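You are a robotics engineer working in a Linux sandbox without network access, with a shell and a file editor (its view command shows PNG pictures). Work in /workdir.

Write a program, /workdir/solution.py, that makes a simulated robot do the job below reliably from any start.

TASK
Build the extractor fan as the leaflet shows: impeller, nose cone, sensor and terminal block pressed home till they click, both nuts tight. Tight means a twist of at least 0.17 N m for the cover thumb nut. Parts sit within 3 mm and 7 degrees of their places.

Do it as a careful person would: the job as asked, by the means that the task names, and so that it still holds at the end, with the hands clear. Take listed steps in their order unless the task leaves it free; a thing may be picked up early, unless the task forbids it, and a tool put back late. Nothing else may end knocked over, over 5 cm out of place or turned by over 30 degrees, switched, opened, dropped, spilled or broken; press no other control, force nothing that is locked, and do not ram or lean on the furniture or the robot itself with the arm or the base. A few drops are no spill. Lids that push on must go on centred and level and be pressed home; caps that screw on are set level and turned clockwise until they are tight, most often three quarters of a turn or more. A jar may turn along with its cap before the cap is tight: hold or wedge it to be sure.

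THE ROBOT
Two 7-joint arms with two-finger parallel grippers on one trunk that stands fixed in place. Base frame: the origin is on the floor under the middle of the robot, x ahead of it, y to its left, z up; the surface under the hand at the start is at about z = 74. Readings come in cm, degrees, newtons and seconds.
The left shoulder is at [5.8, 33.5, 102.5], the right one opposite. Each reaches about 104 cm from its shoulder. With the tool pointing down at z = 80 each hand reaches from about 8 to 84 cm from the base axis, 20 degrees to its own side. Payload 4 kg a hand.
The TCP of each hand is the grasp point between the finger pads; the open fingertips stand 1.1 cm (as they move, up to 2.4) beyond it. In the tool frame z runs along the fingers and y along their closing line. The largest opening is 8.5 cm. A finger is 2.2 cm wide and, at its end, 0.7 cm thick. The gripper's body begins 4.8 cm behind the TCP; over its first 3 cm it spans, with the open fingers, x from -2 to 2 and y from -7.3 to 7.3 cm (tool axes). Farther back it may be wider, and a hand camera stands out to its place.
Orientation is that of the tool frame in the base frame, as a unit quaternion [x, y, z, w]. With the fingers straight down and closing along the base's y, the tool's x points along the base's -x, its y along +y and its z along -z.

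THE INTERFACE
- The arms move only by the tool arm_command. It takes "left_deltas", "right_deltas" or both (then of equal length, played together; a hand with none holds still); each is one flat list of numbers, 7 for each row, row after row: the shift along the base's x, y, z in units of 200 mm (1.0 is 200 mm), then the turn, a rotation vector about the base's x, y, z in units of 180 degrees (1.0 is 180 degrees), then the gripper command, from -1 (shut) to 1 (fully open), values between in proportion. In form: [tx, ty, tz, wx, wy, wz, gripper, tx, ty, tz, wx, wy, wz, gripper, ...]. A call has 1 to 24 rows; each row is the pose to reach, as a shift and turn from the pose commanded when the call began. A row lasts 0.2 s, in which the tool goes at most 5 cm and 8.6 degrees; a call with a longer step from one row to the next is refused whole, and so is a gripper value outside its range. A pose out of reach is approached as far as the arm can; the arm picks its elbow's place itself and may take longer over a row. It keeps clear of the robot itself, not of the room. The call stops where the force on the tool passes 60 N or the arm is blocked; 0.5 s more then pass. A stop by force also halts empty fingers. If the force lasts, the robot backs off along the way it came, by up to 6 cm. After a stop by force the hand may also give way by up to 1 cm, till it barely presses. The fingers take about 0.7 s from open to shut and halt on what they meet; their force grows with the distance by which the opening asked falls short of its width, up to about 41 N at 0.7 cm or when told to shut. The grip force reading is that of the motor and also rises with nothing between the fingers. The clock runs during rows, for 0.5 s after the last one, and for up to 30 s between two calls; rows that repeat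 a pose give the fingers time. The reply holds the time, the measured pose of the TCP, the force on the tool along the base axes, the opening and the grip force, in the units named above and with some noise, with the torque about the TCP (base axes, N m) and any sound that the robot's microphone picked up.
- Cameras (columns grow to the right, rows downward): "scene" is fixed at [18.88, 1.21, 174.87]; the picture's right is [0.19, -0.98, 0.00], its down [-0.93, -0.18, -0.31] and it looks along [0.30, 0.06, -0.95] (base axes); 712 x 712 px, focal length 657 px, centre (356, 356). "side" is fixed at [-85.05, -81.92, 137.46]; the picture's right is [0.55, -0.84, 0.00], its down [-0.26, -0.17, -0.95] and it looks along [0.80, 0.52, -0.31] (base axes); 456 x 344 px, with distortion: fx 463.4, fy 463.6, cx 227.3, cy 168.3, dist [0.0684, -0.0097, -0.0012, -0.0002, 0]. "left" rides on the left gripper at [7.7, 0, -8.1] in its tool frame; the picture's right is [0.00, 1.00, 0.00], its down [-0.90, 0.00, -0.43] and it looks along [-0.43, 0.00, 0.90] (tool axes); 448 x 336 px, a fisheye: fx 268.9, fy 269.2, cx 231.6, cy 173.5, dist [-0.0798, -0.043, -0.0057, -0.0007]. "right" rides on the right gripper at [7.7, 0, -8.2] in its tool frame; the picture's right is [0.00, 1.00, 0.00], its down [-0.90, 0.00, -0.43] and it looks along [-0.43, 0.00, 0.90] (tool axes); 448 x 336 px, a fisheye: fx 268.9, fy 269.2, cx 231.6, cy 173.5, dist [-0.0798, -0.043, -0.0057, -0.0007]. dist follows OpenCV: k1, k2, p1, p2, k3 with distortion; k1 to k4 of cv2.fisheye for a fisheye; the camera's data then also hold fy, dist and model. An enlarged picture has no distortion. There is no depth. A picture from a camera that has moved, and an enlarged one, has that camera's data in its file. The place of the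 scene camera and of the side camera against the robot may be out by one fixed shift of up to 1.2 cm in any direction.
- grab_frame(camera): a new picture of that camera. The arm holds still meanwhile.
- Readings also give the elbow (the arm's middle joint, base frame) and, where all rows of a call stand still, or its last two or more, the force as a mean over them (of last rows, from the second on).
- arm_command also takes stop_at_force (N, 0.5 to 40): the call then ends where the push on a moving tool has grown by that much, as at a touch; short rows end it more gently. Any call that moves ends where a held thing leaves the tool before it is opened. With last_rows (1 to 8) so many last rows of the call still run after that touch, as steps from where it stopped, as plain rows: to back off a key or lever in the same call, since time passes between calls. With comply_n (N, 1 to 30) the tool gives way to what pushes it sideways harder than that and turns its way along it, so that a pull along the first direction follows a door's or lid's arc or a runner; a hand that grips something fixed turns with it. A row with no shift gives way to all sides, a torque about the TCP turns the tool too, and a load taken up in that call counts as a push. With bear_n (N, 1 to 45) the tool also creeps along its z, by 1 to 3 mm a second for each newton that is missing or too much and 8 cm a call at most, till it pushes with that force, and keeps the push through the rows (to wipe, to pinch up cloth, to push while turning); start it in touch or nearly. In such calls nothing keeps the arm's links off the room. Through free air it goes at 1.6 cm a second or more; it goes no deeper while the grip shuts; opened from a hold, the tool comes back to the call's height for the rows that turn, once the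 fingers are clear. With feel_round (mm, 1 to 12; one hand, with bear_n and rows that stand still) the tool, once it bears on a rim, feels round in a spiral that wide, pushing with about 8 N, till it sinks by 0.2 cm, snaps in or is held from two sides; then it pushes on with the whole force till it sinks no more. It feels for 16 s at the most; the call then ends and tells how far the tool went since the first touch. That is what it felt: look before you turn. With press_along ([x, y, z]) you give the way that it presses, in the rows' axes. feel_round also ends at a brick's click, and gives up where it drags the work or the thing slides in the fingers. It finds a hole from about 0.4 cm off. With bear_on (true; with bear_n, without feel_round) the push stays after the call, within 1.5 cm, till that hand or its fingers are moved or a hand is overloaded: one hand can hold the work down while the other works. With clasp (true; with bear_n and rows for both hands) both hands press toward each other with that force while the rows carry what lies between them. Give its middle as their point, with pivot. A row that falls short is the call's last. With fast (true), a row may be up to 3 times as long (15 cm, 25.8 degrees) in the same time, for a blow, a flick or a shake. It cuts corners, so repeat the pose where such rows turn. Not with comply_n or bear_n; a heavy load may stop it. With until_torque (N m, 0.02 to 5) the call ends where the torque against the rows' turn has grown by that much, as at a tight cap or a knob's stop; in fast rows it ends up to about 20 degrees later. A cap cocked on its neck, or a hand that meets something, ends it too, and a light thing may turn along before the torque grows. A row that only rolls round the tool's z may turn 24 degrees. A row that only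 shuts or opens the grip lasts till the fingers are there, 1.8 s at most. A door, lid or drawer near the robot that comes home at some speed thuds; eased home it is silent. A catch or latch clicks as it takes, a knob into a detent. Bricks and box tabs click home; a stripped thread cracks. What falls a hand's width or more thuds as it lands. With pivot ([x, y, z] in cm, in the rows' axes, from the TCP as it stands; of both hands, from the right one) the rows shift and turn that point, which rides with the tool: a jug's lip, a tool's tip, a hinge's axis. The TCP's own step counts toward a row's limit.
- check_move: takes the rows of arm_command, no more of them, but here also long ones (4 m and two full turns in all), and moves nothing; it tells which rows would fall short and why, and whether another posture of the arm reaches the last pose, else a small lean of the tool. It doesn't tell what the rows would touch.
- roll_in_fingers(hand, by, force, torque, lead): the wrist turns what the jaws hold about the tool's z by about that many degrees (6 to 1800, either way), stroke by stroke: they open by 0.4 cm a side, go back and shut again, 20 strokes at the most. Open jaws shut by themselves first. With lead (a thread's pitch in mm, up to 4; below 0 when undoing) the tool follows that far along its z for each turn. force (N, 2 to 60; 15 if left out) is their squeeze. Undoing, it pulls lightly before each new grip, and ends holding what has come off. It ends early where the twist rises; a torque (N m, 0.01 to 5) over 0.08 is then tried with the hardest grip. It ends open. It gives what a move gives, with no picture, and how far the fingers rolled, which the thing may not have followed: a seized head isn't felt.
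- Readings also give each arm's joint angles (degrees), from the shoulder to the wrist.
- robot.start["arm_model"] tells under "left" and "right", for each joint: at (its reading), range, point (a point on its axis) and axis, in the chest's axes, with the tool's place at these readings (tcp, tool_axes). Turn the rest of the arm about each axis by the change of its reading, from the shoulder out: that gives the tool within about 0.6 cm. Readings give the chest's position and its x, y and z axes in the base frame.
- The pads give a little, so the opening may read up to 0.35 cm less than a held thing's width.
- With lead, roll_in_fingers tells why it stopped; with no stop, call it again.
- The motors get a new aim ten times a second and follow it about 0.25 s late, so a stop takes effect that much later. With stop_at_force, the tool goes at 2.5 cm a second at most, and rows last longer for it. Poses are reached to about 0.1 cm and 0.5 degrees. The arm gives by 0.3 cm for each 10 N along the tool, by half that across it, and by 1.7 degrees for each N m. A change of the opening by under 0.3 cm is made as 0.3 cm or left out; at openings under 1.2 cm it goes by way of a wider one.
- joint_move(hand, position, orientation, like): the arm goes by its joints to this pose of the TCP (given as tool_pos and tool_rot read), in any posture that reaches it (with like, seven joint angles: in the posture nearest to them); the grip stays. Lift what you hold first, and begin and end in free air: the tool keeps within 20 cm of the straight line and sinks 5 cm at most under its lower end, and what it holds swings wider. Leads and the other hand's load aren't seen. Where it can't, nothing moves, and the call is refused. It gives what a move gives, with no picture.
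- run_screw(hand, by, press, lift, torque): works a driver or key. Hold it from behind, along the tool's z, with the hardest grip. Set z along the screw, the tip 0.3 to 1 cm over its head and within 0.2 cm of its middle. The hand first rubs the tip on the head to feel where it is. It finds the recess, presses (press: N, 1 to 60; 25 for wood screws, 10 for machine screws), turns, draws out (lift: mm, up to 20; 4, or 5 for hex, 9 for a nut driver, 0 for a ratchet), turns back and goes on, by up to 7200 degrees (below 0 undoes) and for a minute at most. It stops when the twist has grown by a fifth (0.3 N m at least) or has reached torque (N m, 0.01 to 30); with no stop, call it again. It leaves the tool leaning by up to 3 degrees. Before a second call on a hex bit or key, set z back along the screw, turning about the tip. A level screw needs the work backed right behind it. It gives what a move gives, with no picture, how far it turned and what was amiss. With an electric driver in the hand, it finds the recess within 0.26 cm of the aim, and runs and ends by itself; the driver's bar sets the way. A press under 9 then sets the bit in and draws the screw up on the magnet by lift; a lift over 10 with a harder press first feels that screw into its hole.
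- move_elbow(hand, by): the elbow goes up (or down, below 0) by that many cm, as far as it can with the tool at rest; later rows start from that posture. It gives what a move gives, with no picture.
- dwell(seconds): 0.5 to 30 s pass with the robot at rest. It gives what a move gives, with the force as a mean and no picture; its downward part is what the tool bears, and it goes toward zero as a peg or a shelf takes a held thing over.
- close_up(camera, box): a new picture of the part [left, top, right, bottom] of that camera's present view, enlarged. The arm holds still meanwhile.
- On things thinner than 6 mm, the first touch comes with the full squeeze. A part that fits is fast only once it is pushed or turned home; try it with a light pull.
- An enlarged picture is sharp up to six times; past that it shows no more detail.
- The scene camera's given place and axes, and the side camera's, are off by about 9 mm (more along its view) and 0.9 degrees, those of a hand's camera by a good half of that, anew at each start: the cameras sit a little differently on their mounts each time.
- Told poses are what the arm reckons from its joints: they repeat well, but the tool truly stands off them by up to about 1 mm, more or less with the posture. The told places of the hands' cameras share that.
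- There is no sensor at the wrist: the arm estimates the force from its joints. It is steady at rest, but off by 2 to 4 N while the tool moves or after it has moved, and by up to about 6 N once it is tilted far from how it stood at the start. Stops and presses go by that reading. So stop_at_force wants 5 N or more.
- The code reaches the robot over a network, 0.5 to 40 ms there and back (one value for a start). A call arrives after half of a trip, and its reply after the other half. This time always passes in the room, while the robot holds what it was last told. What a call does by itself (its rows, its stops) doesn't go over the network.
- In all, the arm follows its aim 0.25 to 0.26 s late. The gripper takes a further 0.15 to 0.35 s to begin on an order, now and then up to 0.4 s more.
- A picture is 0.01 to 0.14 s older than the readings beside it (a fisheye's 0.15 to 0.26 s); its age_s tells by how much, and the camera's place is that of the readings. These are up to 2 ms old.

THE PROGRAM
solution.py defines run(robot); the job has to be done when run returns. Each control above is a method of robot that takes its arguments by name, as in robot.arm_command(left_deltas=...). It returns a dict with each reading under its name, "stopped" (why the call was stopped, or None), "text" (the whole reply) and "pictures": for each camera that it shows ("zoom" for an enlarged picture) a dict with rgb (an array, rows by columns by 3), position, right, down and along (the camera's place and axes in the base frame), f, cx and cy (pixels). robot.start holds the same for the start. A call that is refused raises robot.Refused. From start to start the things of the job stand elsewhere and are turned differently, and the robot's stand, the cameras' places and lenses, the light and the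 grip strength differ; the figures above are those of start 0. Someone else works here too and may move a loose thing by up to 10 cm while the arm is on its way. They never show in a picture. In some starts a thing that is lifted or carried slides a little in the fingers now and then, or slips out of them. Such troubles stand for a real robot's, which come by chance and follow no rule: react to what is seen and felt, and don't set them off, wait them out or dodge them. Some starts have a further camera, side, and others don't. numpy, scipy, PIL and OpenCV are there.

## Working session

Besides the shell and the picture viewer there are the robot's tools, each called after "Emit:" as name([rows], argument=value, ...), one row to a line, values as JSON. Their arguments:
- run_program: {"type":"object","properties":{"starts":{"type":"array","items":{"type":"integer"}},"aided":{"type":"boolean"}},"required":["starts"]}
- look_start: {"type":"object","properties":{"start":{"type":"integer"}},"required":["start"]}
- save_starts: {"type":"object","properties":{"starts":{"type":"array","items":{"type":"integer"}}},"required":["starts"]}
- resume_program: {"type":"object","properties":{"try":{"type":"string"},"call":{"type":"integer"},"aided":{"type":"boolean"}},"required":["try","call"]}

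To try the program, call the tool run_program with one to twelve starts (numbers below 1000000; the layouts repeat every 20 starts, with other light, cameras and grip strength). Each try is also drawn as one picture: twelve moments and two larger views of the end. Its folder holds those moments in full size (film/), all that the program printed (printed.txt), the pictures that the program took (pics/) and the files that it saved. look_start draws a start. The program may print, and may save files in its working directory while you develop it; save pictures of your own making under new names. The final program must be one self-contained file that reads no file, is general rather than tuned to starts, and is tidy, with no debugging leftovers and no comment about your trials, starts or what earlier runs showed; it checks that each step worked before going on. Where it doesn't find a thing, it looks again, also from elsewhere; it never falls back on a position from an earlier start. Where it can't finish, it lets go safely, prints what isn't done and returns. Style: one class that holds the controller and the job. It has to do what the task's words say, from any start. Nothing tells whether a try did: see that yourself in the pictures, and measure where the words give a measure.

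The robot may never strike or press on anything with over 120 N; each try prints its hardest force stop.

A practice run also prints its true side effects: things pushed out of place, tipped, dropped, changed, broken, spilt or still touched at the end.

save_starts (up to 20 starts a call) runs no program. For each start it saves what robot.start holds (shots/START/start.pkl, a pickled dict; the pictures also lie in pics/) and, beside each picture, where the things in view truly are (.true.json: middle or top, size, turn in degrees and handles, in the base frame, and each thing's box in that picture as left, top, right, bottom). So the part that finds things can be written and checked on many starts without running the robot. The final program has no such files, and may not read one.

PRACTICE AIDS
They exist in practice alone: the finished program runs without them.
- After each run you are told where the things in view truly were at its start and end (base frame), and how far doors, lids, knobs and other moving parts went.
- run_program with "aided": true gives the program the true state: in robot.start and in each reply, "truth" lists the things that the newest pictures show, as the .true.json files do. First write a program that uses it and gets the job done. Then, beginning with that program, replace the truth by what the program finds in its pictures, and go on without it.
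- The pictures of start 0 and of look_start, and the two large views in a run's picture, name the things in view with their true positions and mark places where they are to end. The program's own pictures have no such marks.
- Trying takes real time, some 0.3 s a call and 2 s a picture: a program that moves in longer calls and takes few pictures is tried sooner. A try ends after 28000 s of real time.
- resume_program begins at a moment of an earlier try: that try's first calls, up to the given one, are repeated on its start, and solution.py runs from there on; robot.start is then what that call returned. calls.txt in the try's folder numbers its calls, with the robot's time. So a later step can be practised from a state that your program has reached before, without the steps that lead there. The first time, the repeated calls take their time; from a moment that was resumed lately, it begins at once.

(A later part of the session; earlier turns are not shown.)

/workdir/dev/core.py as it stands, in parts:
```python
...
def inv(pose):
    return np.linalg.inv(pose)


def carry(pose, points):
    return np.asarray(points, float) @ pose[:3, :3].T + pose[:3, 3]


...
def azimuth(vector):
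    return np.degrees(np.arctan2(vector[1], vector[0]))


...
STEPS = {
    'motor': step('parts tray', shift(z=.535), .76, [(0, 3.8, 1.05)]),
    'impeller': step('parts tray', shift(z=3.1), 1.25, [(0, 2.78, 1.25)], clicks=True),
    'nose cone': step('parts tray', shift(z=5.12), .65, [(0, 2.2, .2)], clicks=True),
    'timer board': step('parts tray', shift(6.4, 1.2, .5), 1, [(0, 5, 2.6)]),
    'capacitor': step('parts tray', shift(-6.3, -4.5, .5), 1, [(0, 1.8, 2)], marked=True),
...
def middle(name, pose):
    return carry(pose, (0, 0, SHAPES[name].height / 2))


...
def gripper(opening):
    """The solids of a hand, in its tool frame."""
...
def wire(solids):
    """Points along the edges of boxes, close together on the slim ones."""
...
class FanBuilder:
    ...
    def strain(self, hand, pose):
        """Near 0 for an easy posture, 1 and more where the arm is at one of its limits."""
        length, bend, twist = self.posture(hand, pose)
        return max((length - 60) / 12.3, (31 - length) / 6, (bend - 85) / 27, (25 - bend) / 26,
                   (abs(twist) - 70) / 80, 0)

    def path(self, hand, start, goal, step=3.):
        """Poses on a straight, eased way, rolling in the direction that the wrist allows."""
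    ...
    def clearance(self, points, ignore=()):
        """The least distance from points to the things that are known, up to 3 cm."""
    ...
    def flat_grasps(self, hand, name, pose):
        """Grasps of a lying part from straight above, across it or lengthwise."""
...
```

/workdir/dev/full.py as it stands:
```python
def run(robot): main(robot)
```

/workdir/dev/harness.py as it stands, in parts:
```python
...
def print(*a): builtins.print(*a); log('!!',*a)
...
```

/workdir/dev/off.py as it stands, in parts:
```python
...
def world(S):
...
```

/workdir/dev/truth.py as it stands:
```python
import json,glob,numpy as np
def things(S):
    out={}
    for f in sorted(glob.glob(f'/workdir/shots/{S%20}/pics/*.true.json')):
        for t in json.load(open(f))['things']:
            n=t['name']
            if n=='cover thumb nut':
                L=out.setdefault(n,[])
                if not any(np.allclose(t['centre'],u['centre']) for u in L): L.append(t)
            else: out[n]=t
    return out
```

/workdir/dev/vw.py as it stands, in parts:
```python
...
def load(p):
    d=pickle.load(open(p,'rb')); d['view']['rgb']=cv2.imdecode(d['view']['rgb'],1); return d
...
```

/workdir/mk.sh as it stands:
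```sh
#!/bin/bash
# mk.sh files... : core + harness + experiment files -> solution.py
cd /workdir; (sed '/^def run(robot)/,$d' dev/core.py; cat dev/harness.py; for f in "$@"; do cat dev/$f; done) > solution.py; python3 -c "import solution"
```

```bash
            tool = pose @ turn(z=spin) @ tip @ shift(z=-fingertip(2 * half))
            if tool[2, 2] < -.45:
                grasps.append((self.off_floor(tool, 2 * half), 2 * half, 5 * abs(tool[2, 1])))
        return grasps

    def flat_grasps(self, hand, name, pose):
        """Grasps of a lying part from straight above, across it or lengthwise."""
        centre, grasps = middle(name, pose), []
        points = hull(name, pose)
        for heading in azimuth(pose[:, 2]) + np.arange(0, 360, 90):
            width = np.ptp(carry(turn(z=-heading), points)[:, 1])
            for height, aside in product((.1, .45) if name != 'timer board' else (.1,), (0, -.45, .45)):
                tip = pointing_down(np.r_[centre[:2], points[:, 2].min() + height], heading) @ shift(x=aside)
                grasps.append((self.off_floor(tip @ shift(z=-fingertip(width)), width), width, abs(aside)))
        return grasps

    def choose(self, hand, name, grasps, pose):
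        """The best grasp of a part at a pose, with the opening at which to come in."""
        best = Record(cost=np.inf)
        for tool, width, further in sorted(grasps(hand, name, pose), key=lambda grasp: grasp[2]):
            further += norm(turn_between(self.pose(hand), tool)) / 900
            for gap in (1.4, .7, .3):
                if further + .3 / gap < best.cost:
                    cost = further + .3 / gap + self.cost(hand, tool, width + gap, [name])
                    if cost < best.cost:
                        best = Record(tool=tool, width=width, opening=width + gap, cost=cost)
        return best

    def free_spots(self, hand, lean):
        """(cost, tool pose) of the ways to set the load down on a clear part of its tray."""
        load, options = self.held[hand], []
        for x, y in product(np.linspace(-7, 7, 5), np.linspace(-10, 10, 6)):
            spot = carry(self.where[STEPS[load.name].tray], (x, y, 1.))
            if self.clearance(spot + circle(SHAPES[load.name].radius, 0)[:, :3]) < 1.3:
                continue
            for heading in range(-150, 151, 30):
                tool = pointing_down((0, 0, 0), heading, lean)
                tool[:3, 3] = (*(spot - middle(load.name, tool @ load.pose))[:2],
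                               self.table + TRAY_FLOOR - hull(load.name, tool @ load.pose)[:, 2].min())
                cost = self.cost(hand, shift(z=.1) @ tool, load.width + 1.4, [])
                if cost < 10:
                    options.append((cost, tool))
        if not options:
            raise Mishap(f'no room to set the {load.name} down')
        return options

    # ------------------------------------------------------------ handling

    def pick(self, hand, name, grasps):
        """Takes a part, after a last look at it from just above."""
        for _ in range(4):
            planned = self.where[name]
            grasp = self.choose(hand, name, grasps, planned)
            if grasp.cost >= 10:
                raise Mishap(f'no way to take the {name}')
            rise = hull(name, planned)[:, 2].max() + 1.5 - carry(grasp.tool, wire(gripper(grasp.width)))[:, 2].min()
            back = shift(z=rise / grasp.tool[2, 2])
            self.travel(hand, grasp.tool @ back, grasp.opening)
            if self.inspect(hand, name) < .4:
                break
        else:
            raise Mishap(f'the {name} does not stay put')
        lying = self.where.pop(name)
        tool = shift(*middle(name, lying) - middle(name, planned)) @ grasp.tool
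        if SHAPES[name].period == 180 or lying[2, 2] < .9:
            tool = lying @ inv(planned) @ grasp.tool
        self.move(hand, tool @ back)
        self.move(hand, tool, .5, stop_at_force=10)
        if norm(self.pose(hand)[:3, 3] - tool[:3, 3]) > .3:
            raise Mishap(f'the fingers met something at the {name}')
        if abs(self.grip(hand, 0) - grasp.width + .1) > .35:
            raise Mishap(f'the fingers missed the {name}')
        view = self.picture(hand, middle(name, lying), 2 * SHAPES[name].radius + 2)
        grip = inv(view.tool) @ lying
        grip[1, 3] -= middle(name, grip)[1]
        lying, _ = self.fit([view], name, view.tool @ grip, (.2, .2, .01, .1, .1, 3))
        self.held[hand] = Record(name=name, pose=inv(view.tool) @ lying, width=grasp.width, origin=view.tool)
        self.move(hand, shift(z=2) @ self.aim[hand], 1.)

    def put(self, hand, tool):
        """Sets the load down."""
        load = self.held[hand]
        self.travel(hand, shift(z=1.5) @ tool)
        self.move(hand, shift(z=-.3) @ tool, .2, stop_at_force=6)
        self.last_seen = middle(load.name, tool @ load.pose)
        self.where[load.name] = settled(load.name, tool @ load.pose, self.floor(self.last_seen))
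        self.back_off(hand, load.width + 1.4)

    def present(self, hand, name):
        """Turns a part on its tray till it can be taken for its seat; the board can't stand, so it stays lying."""
        shifted = False
        for _ in range(6):
            if STEPS[name].marked:
                self.find_top(hand, name)
            pose = self.where[name]
            if pose[2, 2] > .75:
                return
            grasps, limit = (self.seating_grasps, 6) if name == 'timer board' else (self.turning_grasps, 3)
            shifted = (not shifted and abs(pose[2, 2]) < .5 and self.choose(hand, name, grasps, pose).cost > limit
                       and self.choose(hand, name, self.flat_grasps, pose).cost < 10)
            if shifted:
                self.pick(hand, name, self.flat_grasps)
                grip = self.held[hand].pose
                self.put(hand, min(self.free_spots(hand, 0), key=lambda spot: spot[0] + self.choose(
                    hand, name, grasps, settled(name, spot[1] @ grip, self.table + TRAY_FLOOR)).cost)[1])
            elif name == 'timer board':
                return
            else:
                self.pick(hand, name, grasps)
                self.put(hand, min(self.free_spots(hand, 60), key=first)[1])
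        raise Mishap(f'the {name} does not stand up')

    def press(self, hand, name, forces):
        """Presses straight down in stages, till the part clicks, and eases off again."""
        lowest = self.pose(hand)[2, 3] - STEPS[name].depth
        for force in forces:
            if 'snap' in self.heard or self.pose(hand)[2, 3] < lowest:
                break
            way = (self.read(hand, 'ft_force') - (0, 0, force)) / STIFFNESS
            self.move(hand, shift(*np.clip(way, -1, 1)) @ self.aim[hand], .2)
        if 'snap' in self.heard:
            self.clicked.add(name)
        self.move(hand, self.pose(hand), .5)

    def insert(self, hand):
        """Lowers the load into its seat, pushes it down and lets go."""
        load = self.held[hand]
        name, job = load.name, STEPS[load.name]
        place = job.seat @ self.placing(hand, name, load.pose, load.width)[1]
        hover = 9.3 if name == 'cover' else max(job.depth + 1.3, HEADROOM + .2 - job.seat[2, 3])
        aside, size = (6, 20) if name == 'cover' else (0, 12)

        def goal(height):
            return shift(z=height) @ self.where['plate'] @ place @ inv(load.pose)

        def gap():
            return self.pose(hand)[2, 3] - goal(0)[2, 3]

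        for nudge in ((0, 0), (0, 0), (.15, 0), (-.15, 0), (0, .15), (0, -.15)):
            self.travel(hand, shift(*-aside * goal(0)[:2, 0]) @ goal(hover))
            self.check_load(hand)
            self.check_plate(hand, (self.where['plate'] @ place)[:3, 3] + (0, 0, .5), size)
            nudge = shift(*nudge)
            self.move(hand, goal(hover) @ nudge)
            self.heard.clear()
            if not self.move(hand, goal(job.depth + .3) @ nudge, .5, stop_at_force=8)['stopped']:
                self.move(hand, goal(-.3) @ nudge, .2, stop_at_force=8)
            if gap() < job.depth - .22:
                break
        else:
            raise Mishap(f'the {name} does not go into its seat')
        if job.clicks or gap() > .12 and SHAPES[name] is not NUT:
            self.press(hand, name, (14, 22, 30) if job.clicks else (10, 18))
        self.seated[name] = place
        self.note_plate(self.where['plate'])
        self.last_seen = middle(name, self.where[name])
        self.back_off(hand, load.width + .7)

    def standing_proud(self, hand, name):
        """How high over its seat a part sits, from a picture."""
        known = self.where[name]
        view = self.picture(hand, middle(name, known), 2 * SHAPES[name].radius + 2.5)
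        pose, share = max((self.fit([view], name, shift(z=height) @ known, (.02, .02, .5, 1, 1, 5), .4)
                           for height in (0, .6)), key=second)
        if share < .45:
            del self.seated[name]
            raise Mishap(f'the {name} is not in its seat')
        return pose[2, 3] - known[2, 3]

    def press_home(self, hand, name):
        """Presses on a seated part with shut fingers till it has clicked or lies down in its seat."""
        clicks = STEPS[name].clicks
        for attempt in range(3):
            if name in self.clicked:
                return
            proud = self.standing_proud(hand, name) > .22
            if attempt == 2 or not (clicks or proud):
                break
            top = carry(self.where[name], (0, 0, SHAPES[name].height + fingertip(0)))
            tool = min((pointing_down(top, heading) for heading in range(-180, 180, 15)), key=lambda tool:
                       self.cost(hand, tool, 0, [name]) + norm(turn_between(self.pose(hand), tool)) / 300)
            self.travel(hand, shift(z=1.5) @ tool, 0)
            self.move(hand, shift(z=-.4) @ tool, .2, stop_at_force=6)
            self.press(hand, name, (14, 22, 30, 38) + (46, 53) * clicks)
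            self.move(hand, shift(z=2.5) @ tool, 1.)
            self.grip(hand, 8.5)
        if proud:
            del self.seated[name]
            raise Mishap(f'the {name} does not go home')

    def screw_on(self, name):
        """Runs a nut down its stud till it sits on the cover, then tightens it."""
        def grip(height, heading=0.):
            return pointing_down(carry(self.where[name], (0, 0, 1.1 + fingertip(2.5) + height)), heading)

        hand = min(SIDE, key=lambda hand: self.strain(hand, grip(0)) + .15 * (hand not in self.busy))
        heading, resists, gap = 40 - 25 * SIDE[hand], False, .6
        for _ in range(12):
            self.travel(hand, grip(gap + 3, heading), 3.9)
            self.check_plate(hand, self.where[name][:3, 3], 13)
            gap = self.standing_proud(hand, name)
            down = resists and gap < .15
            self.move(hand, grip(gap + 3, heading))
            self.move(hand, grip(gap, heading), .5, stop_at_force=8)
            by, force, torque = (60, 40, TIGHT) if down else (900, 20, .08)
            reply = self.call('roll_in_fingers', hand=hand, by=by, force=force, torque=torque,
                              lead=10 * THREAD_PITCH)
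            self.aim[hand] = self.pose(hand)
            self.back_off(hand, 3.9)
            self.aim[hand] = self.pose(hand)
            resists = down or 'twist' in str(reply['stopped'])
            if down and 'twist' in str(reply['stopped']):
                return
        raise Mishap(f'the {name} does not get tight')

    # ------------------------------------------------------------ the job

    def prepare(self):
        """Calibrates each hand on the empty plate and takes stock of the tray on its side."""
        trays = {}
        for hand in ('right', 'left'):
            self.calibrate(hand)
            trays[hand] = self.find_tray(hand)
        hands = sorted(trays, key=lambda hand: self.scan(
            trays[hand][1], 'impeller', shift(z=TRAY_FLOOR), trays[hand][0][:3, 3], 14)[0][0])
        for hand, tray in zip(hands, ('cover tray', 'parts tray')):
            self.worker[tray] = hand
            self.take_stock(tray, *trays[hand])

    def install(self, name):
        """One attempt at a step of the leaflet, from wherever the part now is."""
        job = STEPS[name]
        hand = self.worker[job.tray]
        if name not in self.where:
            self.search(hand, name)
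            place = inv(self.where['plate']) @ self.where[name]
            if norm((place - job.seat)[:2, 3]) < .25 and (place - job.seat)[2, 3] < .8 * job.depth and place[2, 2] > .99:
                self.seated[name] = job.seat @ min(twins(name), key=lambda twin: norm(turn_between(job.seat @ twin, place)))
        if name not in self.seated:
            self.last_seen = middle(name, self.where[name])
            self.present(hand, name)
            self.pick(hand, name, self.seating_grasps)
            self.insert(hand)
        if SHAPES[name] is NUT:
            self.screw_on(name)
        else:
            self.press_home(hand, name)

    def let_go(self):
        """Puts back what a hand holds, or opens it and lifts it clear."""
        for hand in self.busy.copy():
            self.aim[hand] = self.pose(hand)
            if self.held[hand]:
                self.put(hand, self.held[hand].origin)
            else:
                self.back_off(hand, max(self.read(hand, 'opening') + 1, 3), 4)

    def look_again(self, name):
        """After a mishap anything may have moved."""
        tray = STEPS[name].tray
        self.find_plate(self.worker[tray])
        self.take_stock(tray, *self.find_tray(self.worker[tray]))
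        if name not in self.clicked:
            self.seated.pop(name, None)
            self.where.pop(name, None)

    def persist(self, task, recovery=lambda: None, attempts=6):
        for attempt in range(attempts):
            try:
                if attempt:
                    self.let_go()
                    recovery()
                return task()
            except Mishap as mishap:
                print(f'Trouble: {mishap}.')
        raise Mishap('giving up')

    def build(self):
        try:
            self.persist(self.prepare, attempts=3)
            for name in list(STEPS)[len(self.finished):]:
                self.last_seen = self.where[STEPS[name].tray][:3, 3]
                self.persist(lambda: self.install(name), lambda: self.look_again(name))
                self.finished.append(name)
        except Mishap:
            with suppress(Mishap):
                self.let_go()
        for hand in self.busy.copy():
            with suppress(Mishap):
                self.park(hand)
        left_over = [name for name in STEPS if name not in self.finished]
        left_over += [f'click of the {name}' for name in self.finished if STEPS[name].clicks and name not in self.clicked]
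        print('Not done: ' + ', '.join(left_over) if left_over else 'The fan is built.')


'''
s=s.replace('@@REST@@',rest)
sub('''from types import''','''from contextlib import suppress
from itertools import product
from operator import itemgetter
from types import''')
sub('''from scipy.spatial.transform import Rotation

''','''from scipy.spatial.transform import Rotation

first, second = itemgetter(0), itemgetter(1)

''')
block("    def in_sight(self","    def match(self",'''    def screened(self, eye, points, name):
        """Which points another known thing hides from an eye."""
        return np.any([hidden(carry(inv(pose), points), carry(inv(pose), eye), SHAPES[other].bulk, .06)
                       for other, pose in self.where.items() if other != name] + [np.zeros(len(points))], axis=0)

    def in_sight(self, view, points, name):
        """Which points lie in the picture, behind neither the hand, its load nor another known thing."""
        eye = self.camera(view)[:3, 3]
        pixels, depth = self.project(view, points)
        seen = (depth > 1) & (pixels > 5).all(1) & (pixels < np.array(view.image.shape[1::-1]) - 6).all(1)
        screens = [(view.tool, gripper(view.opening)[:7], .05)]
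        load = self.held[view.hand]
        if load and load.name != name:
            screens.append((view.tool @ load.pose, SHAPES[load.name].bulk, -.1))
        for pose, solids, slack in screens:
            seen &= ~hidden(carry(inv(pose), points), carry(inv(pose), eye), solids, slack)
        return seen & ~self.screened(eye, points, name)

''')
sub("        for first in range(0, len(poses), 24):","",0)
sub("        first = np.maximum(np.maximum(levels.min(0), enter), 0)\n        last = np.minimum(np.minimum(levels.max(0), leave), 1)\n        hit = first < last","        near = np.maximum(np.maximum(levels.min(0), enter), 0)\n        far = np.minimum(np.minimum(levels.max(0), leave), 1)\n        hit = near < far")
sub("hit &= (first < enter) | (last > leave)","hit &= (near < enter) | (far > leave)")
sub("return sorted(found, key=lambda pair: -pair[0])","return sorted(found, key=first, reverse=True)")
open(p,'w').write(s)

p='dev/harness.py'; s=open(p).read()
sub("    def take_stock(s,view,tray):\n        super().take_stock(view,tray)","    def take_stock(s,tray,pose,view):\n        super().take_stock(tray,pose,view)")
sub("        if who!='calibrate' or calibrate:\n","        if who=='<genexpr>': who=traceback.extract_stack(limit=3)[0].name\n        if who=='examine': s.exam=(views,name); s.fits.append((round(sh,2),round(float(p[2,2]),2)))\n        elif who!='calibrate' or calibrate:\n")
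sub("if s.keep and who!='spot'","if s.keep and who!='take_stock'")
sub("(who!='calibrate' or len(r)>1)","who not in('calibrate','examine')")
sub("    def marks(s,*a):","""    def examine(s,hand,name,centre):
        s.fits=[]; r=super().examine(hand,name,centre); s.log('EXAMINE',name,centre,r,sorted(s.fits[:-1])[::-1][:8],'rest',s.fits[-1:],*((s.err(name,s.where[name]),'my tilt',round(np.degrees(np.arccos(np.clip(s.where[name][2,2],-1,1))))) if r else ()))
        if r:
            for v in s.exam[0]: s.draw(v,name,s.where[name])
        s.exam=None; return r
    def check_load(s,hand):
        super().check_load(hand); l=s.held[hand]; s.log('LOAD',l.name,s.err(l.name,s.pose(hand)@l.pose))
    def marks(s,*a):""")
sub("        if not s.where: super().prepare()","        if not s.worker: super().prepare()")
open(p,'w').write(s)

p='dev/off.py'; s=open(p).read()
s=s.replace('upright_grasps','seating_grasps').replace("    s.where['holder']=","    s.worker={'parts tray':'left','cover tray':'right'}\n    s.where['holder']=")
s=s.replace("out.append(f'{n[:4]}(flat {g.cost:.1f})')","out.append(f'{n[:4]}(flat {g.cost:.1f} turn {s.choose(h,n,s.turning_grasps,s.where[n]).cost:.1f}/{s.choose(h,n,s.turning_grasps,turned(n,s.where[n],(0,0,180))).cost:.1f})')")
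s=s.replace("shift(*t['centre'][:2],75.)","shift(*t['centre'][:2],74.98)")
open(p,'w').write(s)
E
python3 dev/off.py
```

```text
0 moto 1.3/0 impe 0.7/0 nose 0.5/0 time 0.9/0 capa 0.8/0 sens(flat 0.9 turn 0.7/1.3) sens 1.1/0 term(flat 0.4 turn 0.6/0.4) term 0.9/0 cove 0.6/0 firs 1.6/0 seco 1.7/0 5.5
1 moto 1.3/0 impe 0.6/0 nose 0.6/0 time 0.9/0 capa 0.8/0 sens(flat 0.6 turn 10.4/12.6) sens 1.0/0 term(flat 1.7 turn 3.7/1.7) term 0.9/0 cove 0.8/0 firs 1.0/0 seco 2.6/12 4.5
2 moto 1.3/0 impe 0.6/0 nose 0.6/0 time 1.0/0 capa 0.7/0 sens(flat 10.5 turn 10.4/10.9) sens 1.0/0 term(flat 1.2 turn 10.7/10.4) term 0.9/0 cove 0.6/0 firs 0.8/0 seco 0.9/0 4.7
3 moto 1.3/0 impe 0.6/0 nose 0.7/0 time 1.3/0 capa 0.8/0 sens(flat 0.6 turn 0.5/0.7) sens 1.0/0 term(flat 1.2 turn 21.8/10.6) term 0.9/0 cove 0.6/0 firs 1.1/0 seco 1.3/0 4.8
4 moto 1.2/0 impe 0.6/0 nose 0.6/0 time 0.9/0 capa 0.9/0 sens(flat 0.6 turn 10.7/10.5) sens 1.0/0 term(flat 0.5 turn 0.4/0.7) term 0.9/0 cove 0.6/0 firs 1.5/0 seco 1.9/0 4.5
5 moto 1.3/0 impe 0.6/0 nose 0.5/0 time 0.9/0 capa 0.7/0 sens(flat 1.3 turn 2.2/13.8) sens 1.0/0 term(flat 1.7 turn 10.5/10.5) term 0.9/0 cove 0.6/0 firs 1.7/0 seco 1.2/0 4.9
6 moto 1.3/0 impe 0.7/0 nose 0.9/0 time 0.9/0 capa 0.7/0 sens(flat 0.6 turn 0.7/0.6) sens 1.0/0 term(flat 0.6 turn 10.5/0.8) term 0.9/0 cove 0.6/0 firs 1.5/0 seco 1.1/0 4.7
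7 moto 1.3/0 impe 0.6/0 nose 0.6/0 time 0.9/0 capa 0.7/0 sens(flat 0.4 turn 21.3/0.5) sens 1.0/0 term(flat 0.5 turn 11.2/0.5) term 0.9/0 cove 0.6/0 firs 0.8/0 seco 0.8/0 4.2
8 moto 1.4/0 impe 0.6/0 nose 0.6/0 time 0.9/0 capa 0.8/0 sens(flat 0.9 turn 0.6/1.1) sens 1.0/0 term(flat 2.9 turn 2.8/13.1) term 0.9/0 cove 0.6/0 firs 1.2/0 seco 0.9/0 4.9
9 moto 1.2/0 impe 0.7/0 nose 2.1/0 time 0.9/0 capa 0.8/0 sens(flat 0.6 turn 0.5/0.7) sens 1.2/0 term(flat 0.4 turn 0.6/0.5) term 0.9/0 cove 0.6/0 firs 0.6/0 seco 1.3/0 5.4
10 moto 1.2/0 impe 0.6/0 nose 0.6/0 time 0.9/0 capa 0.7/0 sens(flat 0.5 turn 0.5/0.6) sens 1.0/0 term(flat 2.1 turn 2.2/1.9) term 0.9/0 cove 0.6/0 firs 1.5/0 seco 1.2/0 4.5
11 moto 1.3/0 impe 0.6/0 nose 0.6/0 time 0.9/0 capa 0.7/0 sens(flat 0.5 turn 0.4/0.5) sens 1.0/0 term(flat 0.6 turn 0.6/2.1) term 0.9/0 cove 0.6/0 firs 0.7/0 seco 1.1/0 5.1
12 moto 1.3/0 impe 0.6/0 nose 0.6/0 time 1.0/0 capa 0.7/0 sens(flat 2.1 turn 2.2/10.4) sens 1.0/0 term(flat 0.6 turn 10.5/10.5) term 0.9/0 cove 0.6/0 firs 0.7/0 seco 1.2/0 4.6
13 moto 1.3/0 impe 0.6/0 nose 1.2/0 time 0.9/0 capa 0.7/0 sens(flat 0.8 turn 0.7/1.1) sens 1.0/0 term(flat 0.8 turn 11.6/10.4) term 0.9/0 cove 1.2/0 firs 1.8/0 seco 3.0/12 4.6
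14 moto 1.3/0 impe 0.8/0 nose 0.9/0 time 1.9/0 capa 0.7/0 sens(flat 2.1 turn 1.2/21.8) sens 1.0/0 term(flat 0.5 turn 21.7/0.6) term 0.9/0 cove 0.7/0 firs 0.7/0 seco 2.5/12 4.4
15 moto 1.3/0 impe 1.5/0 nose 0.8/0 time 0.9/0 capa 0.7/0 sens(flat 0.5 turn 2.2/0.5) sens 1.0/0 term(flat 0.7 turn 0.7/0.7) term 0.9/0 cove 0.6/0 firs 0.8/0 seco 0.8/0 4.4
16 moto 1.2/0 impe 0.6/0 nose 0.8/0 time 0.9/0 capa 0.8/0 sens(flat 0.5 turn 0.4/1.0) sens 1.1/0 term(flat 0.4 turn 0.8/21.5) term 0.9/0 cove 0.6/0 firs 1.0/0 seco 2.1/0 4.4
17 moto 1.3/0 impe 0.6/0 nose 0.9/0 time 0.9/0 capa 0.8/0 sens(flat 0.4 turn 21.5/0.5) sens 1.1/0 term(flat 1.0 turn 21.8/10.6) term 0.9/0 cove 0.6/0 firs 0.9/0 seco 2.0/0 4.4
18 moto 1.3/0 impe 0.6/0 nose 0.7/0 time 0.9/0 capa 0.7/0 sens(flat 2.8 turn 21.8/10.6) sens 1.0/0 term(flat 0.9 turn 11.4/21.8) term 0.9/0 cove 0.6/0 firs 1.4/0 seco 1.9/12 4.6
19 moto 1.2/0 impe 0.6/0 nose 0.6/0 time 0.9/0 capa 0.7/0 sens(flat 1.1 turn 1.2/13.1) sens 1.0/0 term(flat 1.0 turn 2.1/13.5) term 0.9/0 cove 0.6/0 firs 1.8/0 seco 1.4/0 5.3
```

```bash
cd /workdir && python3 - <<'E'
import sys; sys.path[:0]=['/workdir/dev']
from off import *
s=world(2)
T=inv(s.where['parts tray'])
for n in s.where:
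    if n in STEPS and STEPS[n].tray=='parts tray': print(n,carry(T,middle(n,s.where[n])).round(2),(T@s.where[n])[:3,2].round(2),round(azimuth((T@s.where[n])[:,0])))
for n in list(STEPS)[:5]: s.seated[n]=STEPS[n].seat; s.where[n]=s.where['plate']@STEPS[n].seat
n='sensor'
for tool,w,f in s.flat_grasps('left',n,s.where[n]):
    P=carry(tool,wire(gripper(w+.3)))
    print(round(azimuth(tool[:,0])),round(w,2),f,round(P[:,2].min(),2),round(s.strain('left',tool),2),{o:round(s.clearance(P,[x for x in s.where if x!=o]),2) for o in s.where if o!=n and s.clearance(P,[x for x in s.where if x!=o])<.3})
from PIL import Image
import json
t=[t for t in json.load(open('shots/2/pics/000_scene.true.json'))['things']]
im=Image.open('shots/2/pics/000_scene.png'); b=[x for x in t if x['name']=='fan parts tray'][0]; print(b)
b=b['box']; im.crop((b[0]-10,b[1]-10,b[2]+10,b[3]+10)).resize((600,600),Image.LANCZOS).save('/tmp/m.png')
E
```

```text
motor [ 7.2 -8.8  2.3] [0. 0. 1.] -56
impeller [-6.8  -8.2   1.73] [0. 0. 1.] -167
nose cone [-5.5   0.7   1.15] [0. 0. 1.] -7
timer board [6.  7.6 2.5] [0. 0. 1.] 0
capacitor [-5.   6.7  2.3] [0. 0. 1.] -169
sensor [10.1   9.    0.98] [ 0.71 -0.71  0.  ] -45
terminal block [8.7  1.5  0.98] [-0.34  0.94  0.  ] 110
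-135 1.96 0 74.51 0.35 {'parts tray': np.float64(-0.19)}
-135 1.96 0.45 74.51 0.36 {'parts tray': np.float64(-0.17)}
-135 1.96 0.45 74.51 0.35 {'parts tray': np.float64(-0.2)}
-135 1.96 0 74.86 0.35 {'parts tray': np.float64(-0.19)}
-135 1.96 0.45 74.86 0.36 {'parts tray': np.float64(-0.14)}
-135 1.96 0.45 74.86 0.35 {'parts tray': np.float64(-0.2)}
-45 3.38 0 74.53 0 {'parts tray': np.float64(-0.2)}
-45 3.38 0.45 74.53 0 {'parts tray': np.float64(-0.18)}
-45 3.38 0.45 74.53 0 {'parts tray': np.float64(-0.17)}
-45 3.38 0 74.88 0 {'parts tray': np.float64(-0.18)}
-45 3.38 0.45 74.88 0 {'parts tray': np.float64(-0.18)}
-45 3.38 0.45 74.88 0 {'parts tray': np.float64(-0.17)}
45 1.96 0 74.51 0.15 {'parts tray': np.float64(-0.19)}
45 1.96 0.45 74.51 0.15 {'parts tray': np.float64(-0.2)}
45 1.96 0.45 74.51 0.14 {'parts tray': np.float64(-0.17)}
45 1.96 0 74.86 0.15 {'parts tray': np.float64(-0.19)}
45 1.96 0.45 74.86 0.15 {'parts tray': np.float64(-0.2)}
45 1.96 0.45 74.86 0.14 {'parts tray': np.float64(-0.14)}
135 3.38 0 74.53 1.27 {'parts tray': np.float64(-0.2)}
135 3.38 0.45 74.53 1.27 {'parts tray': np.float64(-0.17)}
135 3.38 0.45 74.53 1.27 {'parts tray': np.float64(-0.18)}
135 3.38 0 74.88 1.27 {'parts tray': np.float64(-0.18)}
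135 3.38 0.45 74.88 1.27 {'parts tray': np.float64(-0.17)}
135 3.38 0.45 74.88 1.27 {'parts tray': np.float64(-0.18)}
{'name': 'fan parts tray', 'centre': [49.5, 18.2, 74.7], 'size': [23.0, 29.0, 1.4], 'yaw': -90.0, 'tilt': 0, 'foot_top_z': [74.0, 75.4], 'box': [38, 338, 313, 619]}
```

View /tmp/m.png

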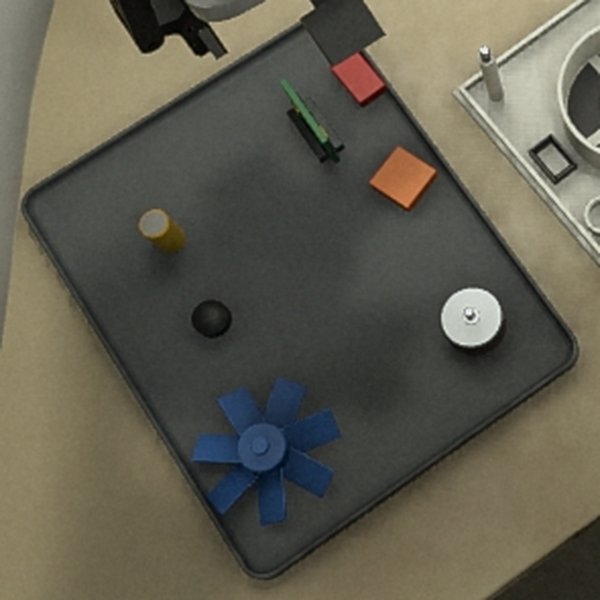

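```bash
cd /workdir && ./mk.sh full.py && python3 -m pyflakes dev/core.py 2>&1 | head
```

```text
python3.13: No module named pyflakes
```

Emit:
run_program(starts=[4], aided=true)

```text
start 4: the program crashed; ended at 151 s after 62 calls; force stops 0; side effects: none; picture: runs/021_start4/film.png
truly, at the start (base frame, cm): fan back plate middle [41.6, 8.7, 78.1], turned -90.0 degrees; fan motor middle [38.1, 28.0, 76.3], turned 73.0 degrees; timer board middle [50.4, 28.9, 76.5], turned -87.0 degrees; capacitor middle [54.6, 34.0, 76.3], turned 126.0 degrees; fan cover middle [47.7, -23.5, 78.6], turned -107.0 degrees; impeller middle [35.3, 38.1, 75.7], turned -87.0 degrees; nose cone middle [46.4, 35.1, 75.1], turned 78.0 degrees; humidity sensor middle [47.4, 31.0, 75.0], turned -129.0 degrees; terminal block middle [50.4, 41.2, 75.0], turned -137.0 degrees; cover thumb nut middle [33.9, -29.0, 75.5], turned -129.0 degrees; cover thumb nut middle [35.9, -9.6, 75.5], turned 106.0 degrees; fan parts tray middle [42.6, 34.5, 74.7], turned -87.0 degrees; fan cover tray middle [44.3, -22.5, 74.6], turned -107.0 degrees; fan leaflet middle [73.9, 18.0, 87.3], turned -104.0 degrees
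truly, at the end (base frame, cm): fan back plate middle [41.6, 8.7, 78.1], turned -90.0 degrees; fan motor middle [38.1, 28.0, 76.3], turned 73.0 degrees; timer board middle [50.4, 28.9, 76.5], turned -87.0 degrees; capacitor middle [54.6, 34.0, 76.3], turned 126.0 degrees; fan cover middle [47.7, -23.5, 78.6], turned -107.0 degrees; impeller middle [35.3, 38.1, 75.7], turned -87.0 degrees; nose cone middle [46.4, 35.1, 75.1], turned 78.0 degrees; humidity sensor middle [47.4, 31.0, 75.0], turned -129.0 degrees; terminal block middle [50.4, 41.2, 75.0], turned -137.0 degrees; cover thumb nut middle [33.9, -29.0, 75.5], turned -129.0 degrees; cover thumb nut middle [35.9, -9.6, 75.5], turned 106.0 degrees; fan parts tray middle [42.6, 34.5, 74.7], turned -87.0 degrees; fan leaflet middle [73.9, 18.0, 87.3], turned -104.0 degrees; fan cover tray middle [44.3, -22.5, 74.6], turned -107.0 degrees
k()
  File "solution.py", line 1321, in <lambda>
    self.persist(lambda: self.install(name), lambda: self.look_again(name))
                         ~~~~~~~~~~~~^^^^^^
  File "solution.py", line 1430, in install
    s.mark('install '+name); return super().install(name)
                                    ~~~~~~~~~~~~~~~^^^^^^
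  File "solution.py", line 1280, in install
    self.pick(hand, name, self.seating_grasps)
    ~~~~~~~~~^^^^^^^^^^^^^^^^^^^^^^^^^^^^^^^^^
  File "solution.py", line 1097, in pick
    if self.inspect(hand, name) < .4:
       ~~~~~~~~~~~~^^^^^^^^^^^^
  File "solution.py", line 941, in inspect
    pose, share = max((self.fit([view], name, guess, window=.4) for guess in [known] + [seen] * (away > .3)),
                                                                                       ~~~~~~~^~~~~~~~~~~~~
TypeError: can't multiply sequence by non-int of type 'numpy.bool'

Traceback (most recent call last):
  File "solution.py", line 1444, in run
    def run(robot): main(robot)
                    ~~~~^^^^^^^
  File "solution.py", line 1441, in main
    try: s.build()
         ~~~~~~~^^
  File "solution.py", line 1321, in build
    self.persist(lambda: self.install(name), lambda: self.look_again(name))
    ~~~~~~~~~~~~^^^^^^^^^^^^^^^^^^^^^^^^^^^^^^^^^^^^^^^^^^^^^^^^^^^^^^^^^^^
  File "solution.py", line 1311, in persist
    return task()
  File "solution.py", line 1321, in <lambda>
    self.persist(lambda: self.install(name), lambda: self.look_again(name))
                         ~~~~~~~~~~~~^^^^^^
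  File "solution.py", line 1430, in install
    s.mark('install '+name); return super().install(name)
                                    ~~~~~~~~~~~~~~~^^^^^^
  File "solution.py", line 1280, in install
    self.pick(hand, name, self.seating_grasps)
    ~~~~~~~~~^^^^^^^^^^^^^^^^^^^^^^^^^^^^^^^^^
  File "solution.py", line 1097, in pick
    if self.inspect(hand, name) < .4:
       ~~~~~~~~~~~~^^^^^^^^^^^^
  File "solution.py", line 941, in inspect
    pose, share = max((self.fit([view], name, guess, window=.4) for guess in [known] + [seen] * (away > .3)),
                                                                                       ~~~~~~~^~~~~~~~~~~~~
TypeError: can't multiply sequence by non-int of type 'numpy.bool'
```

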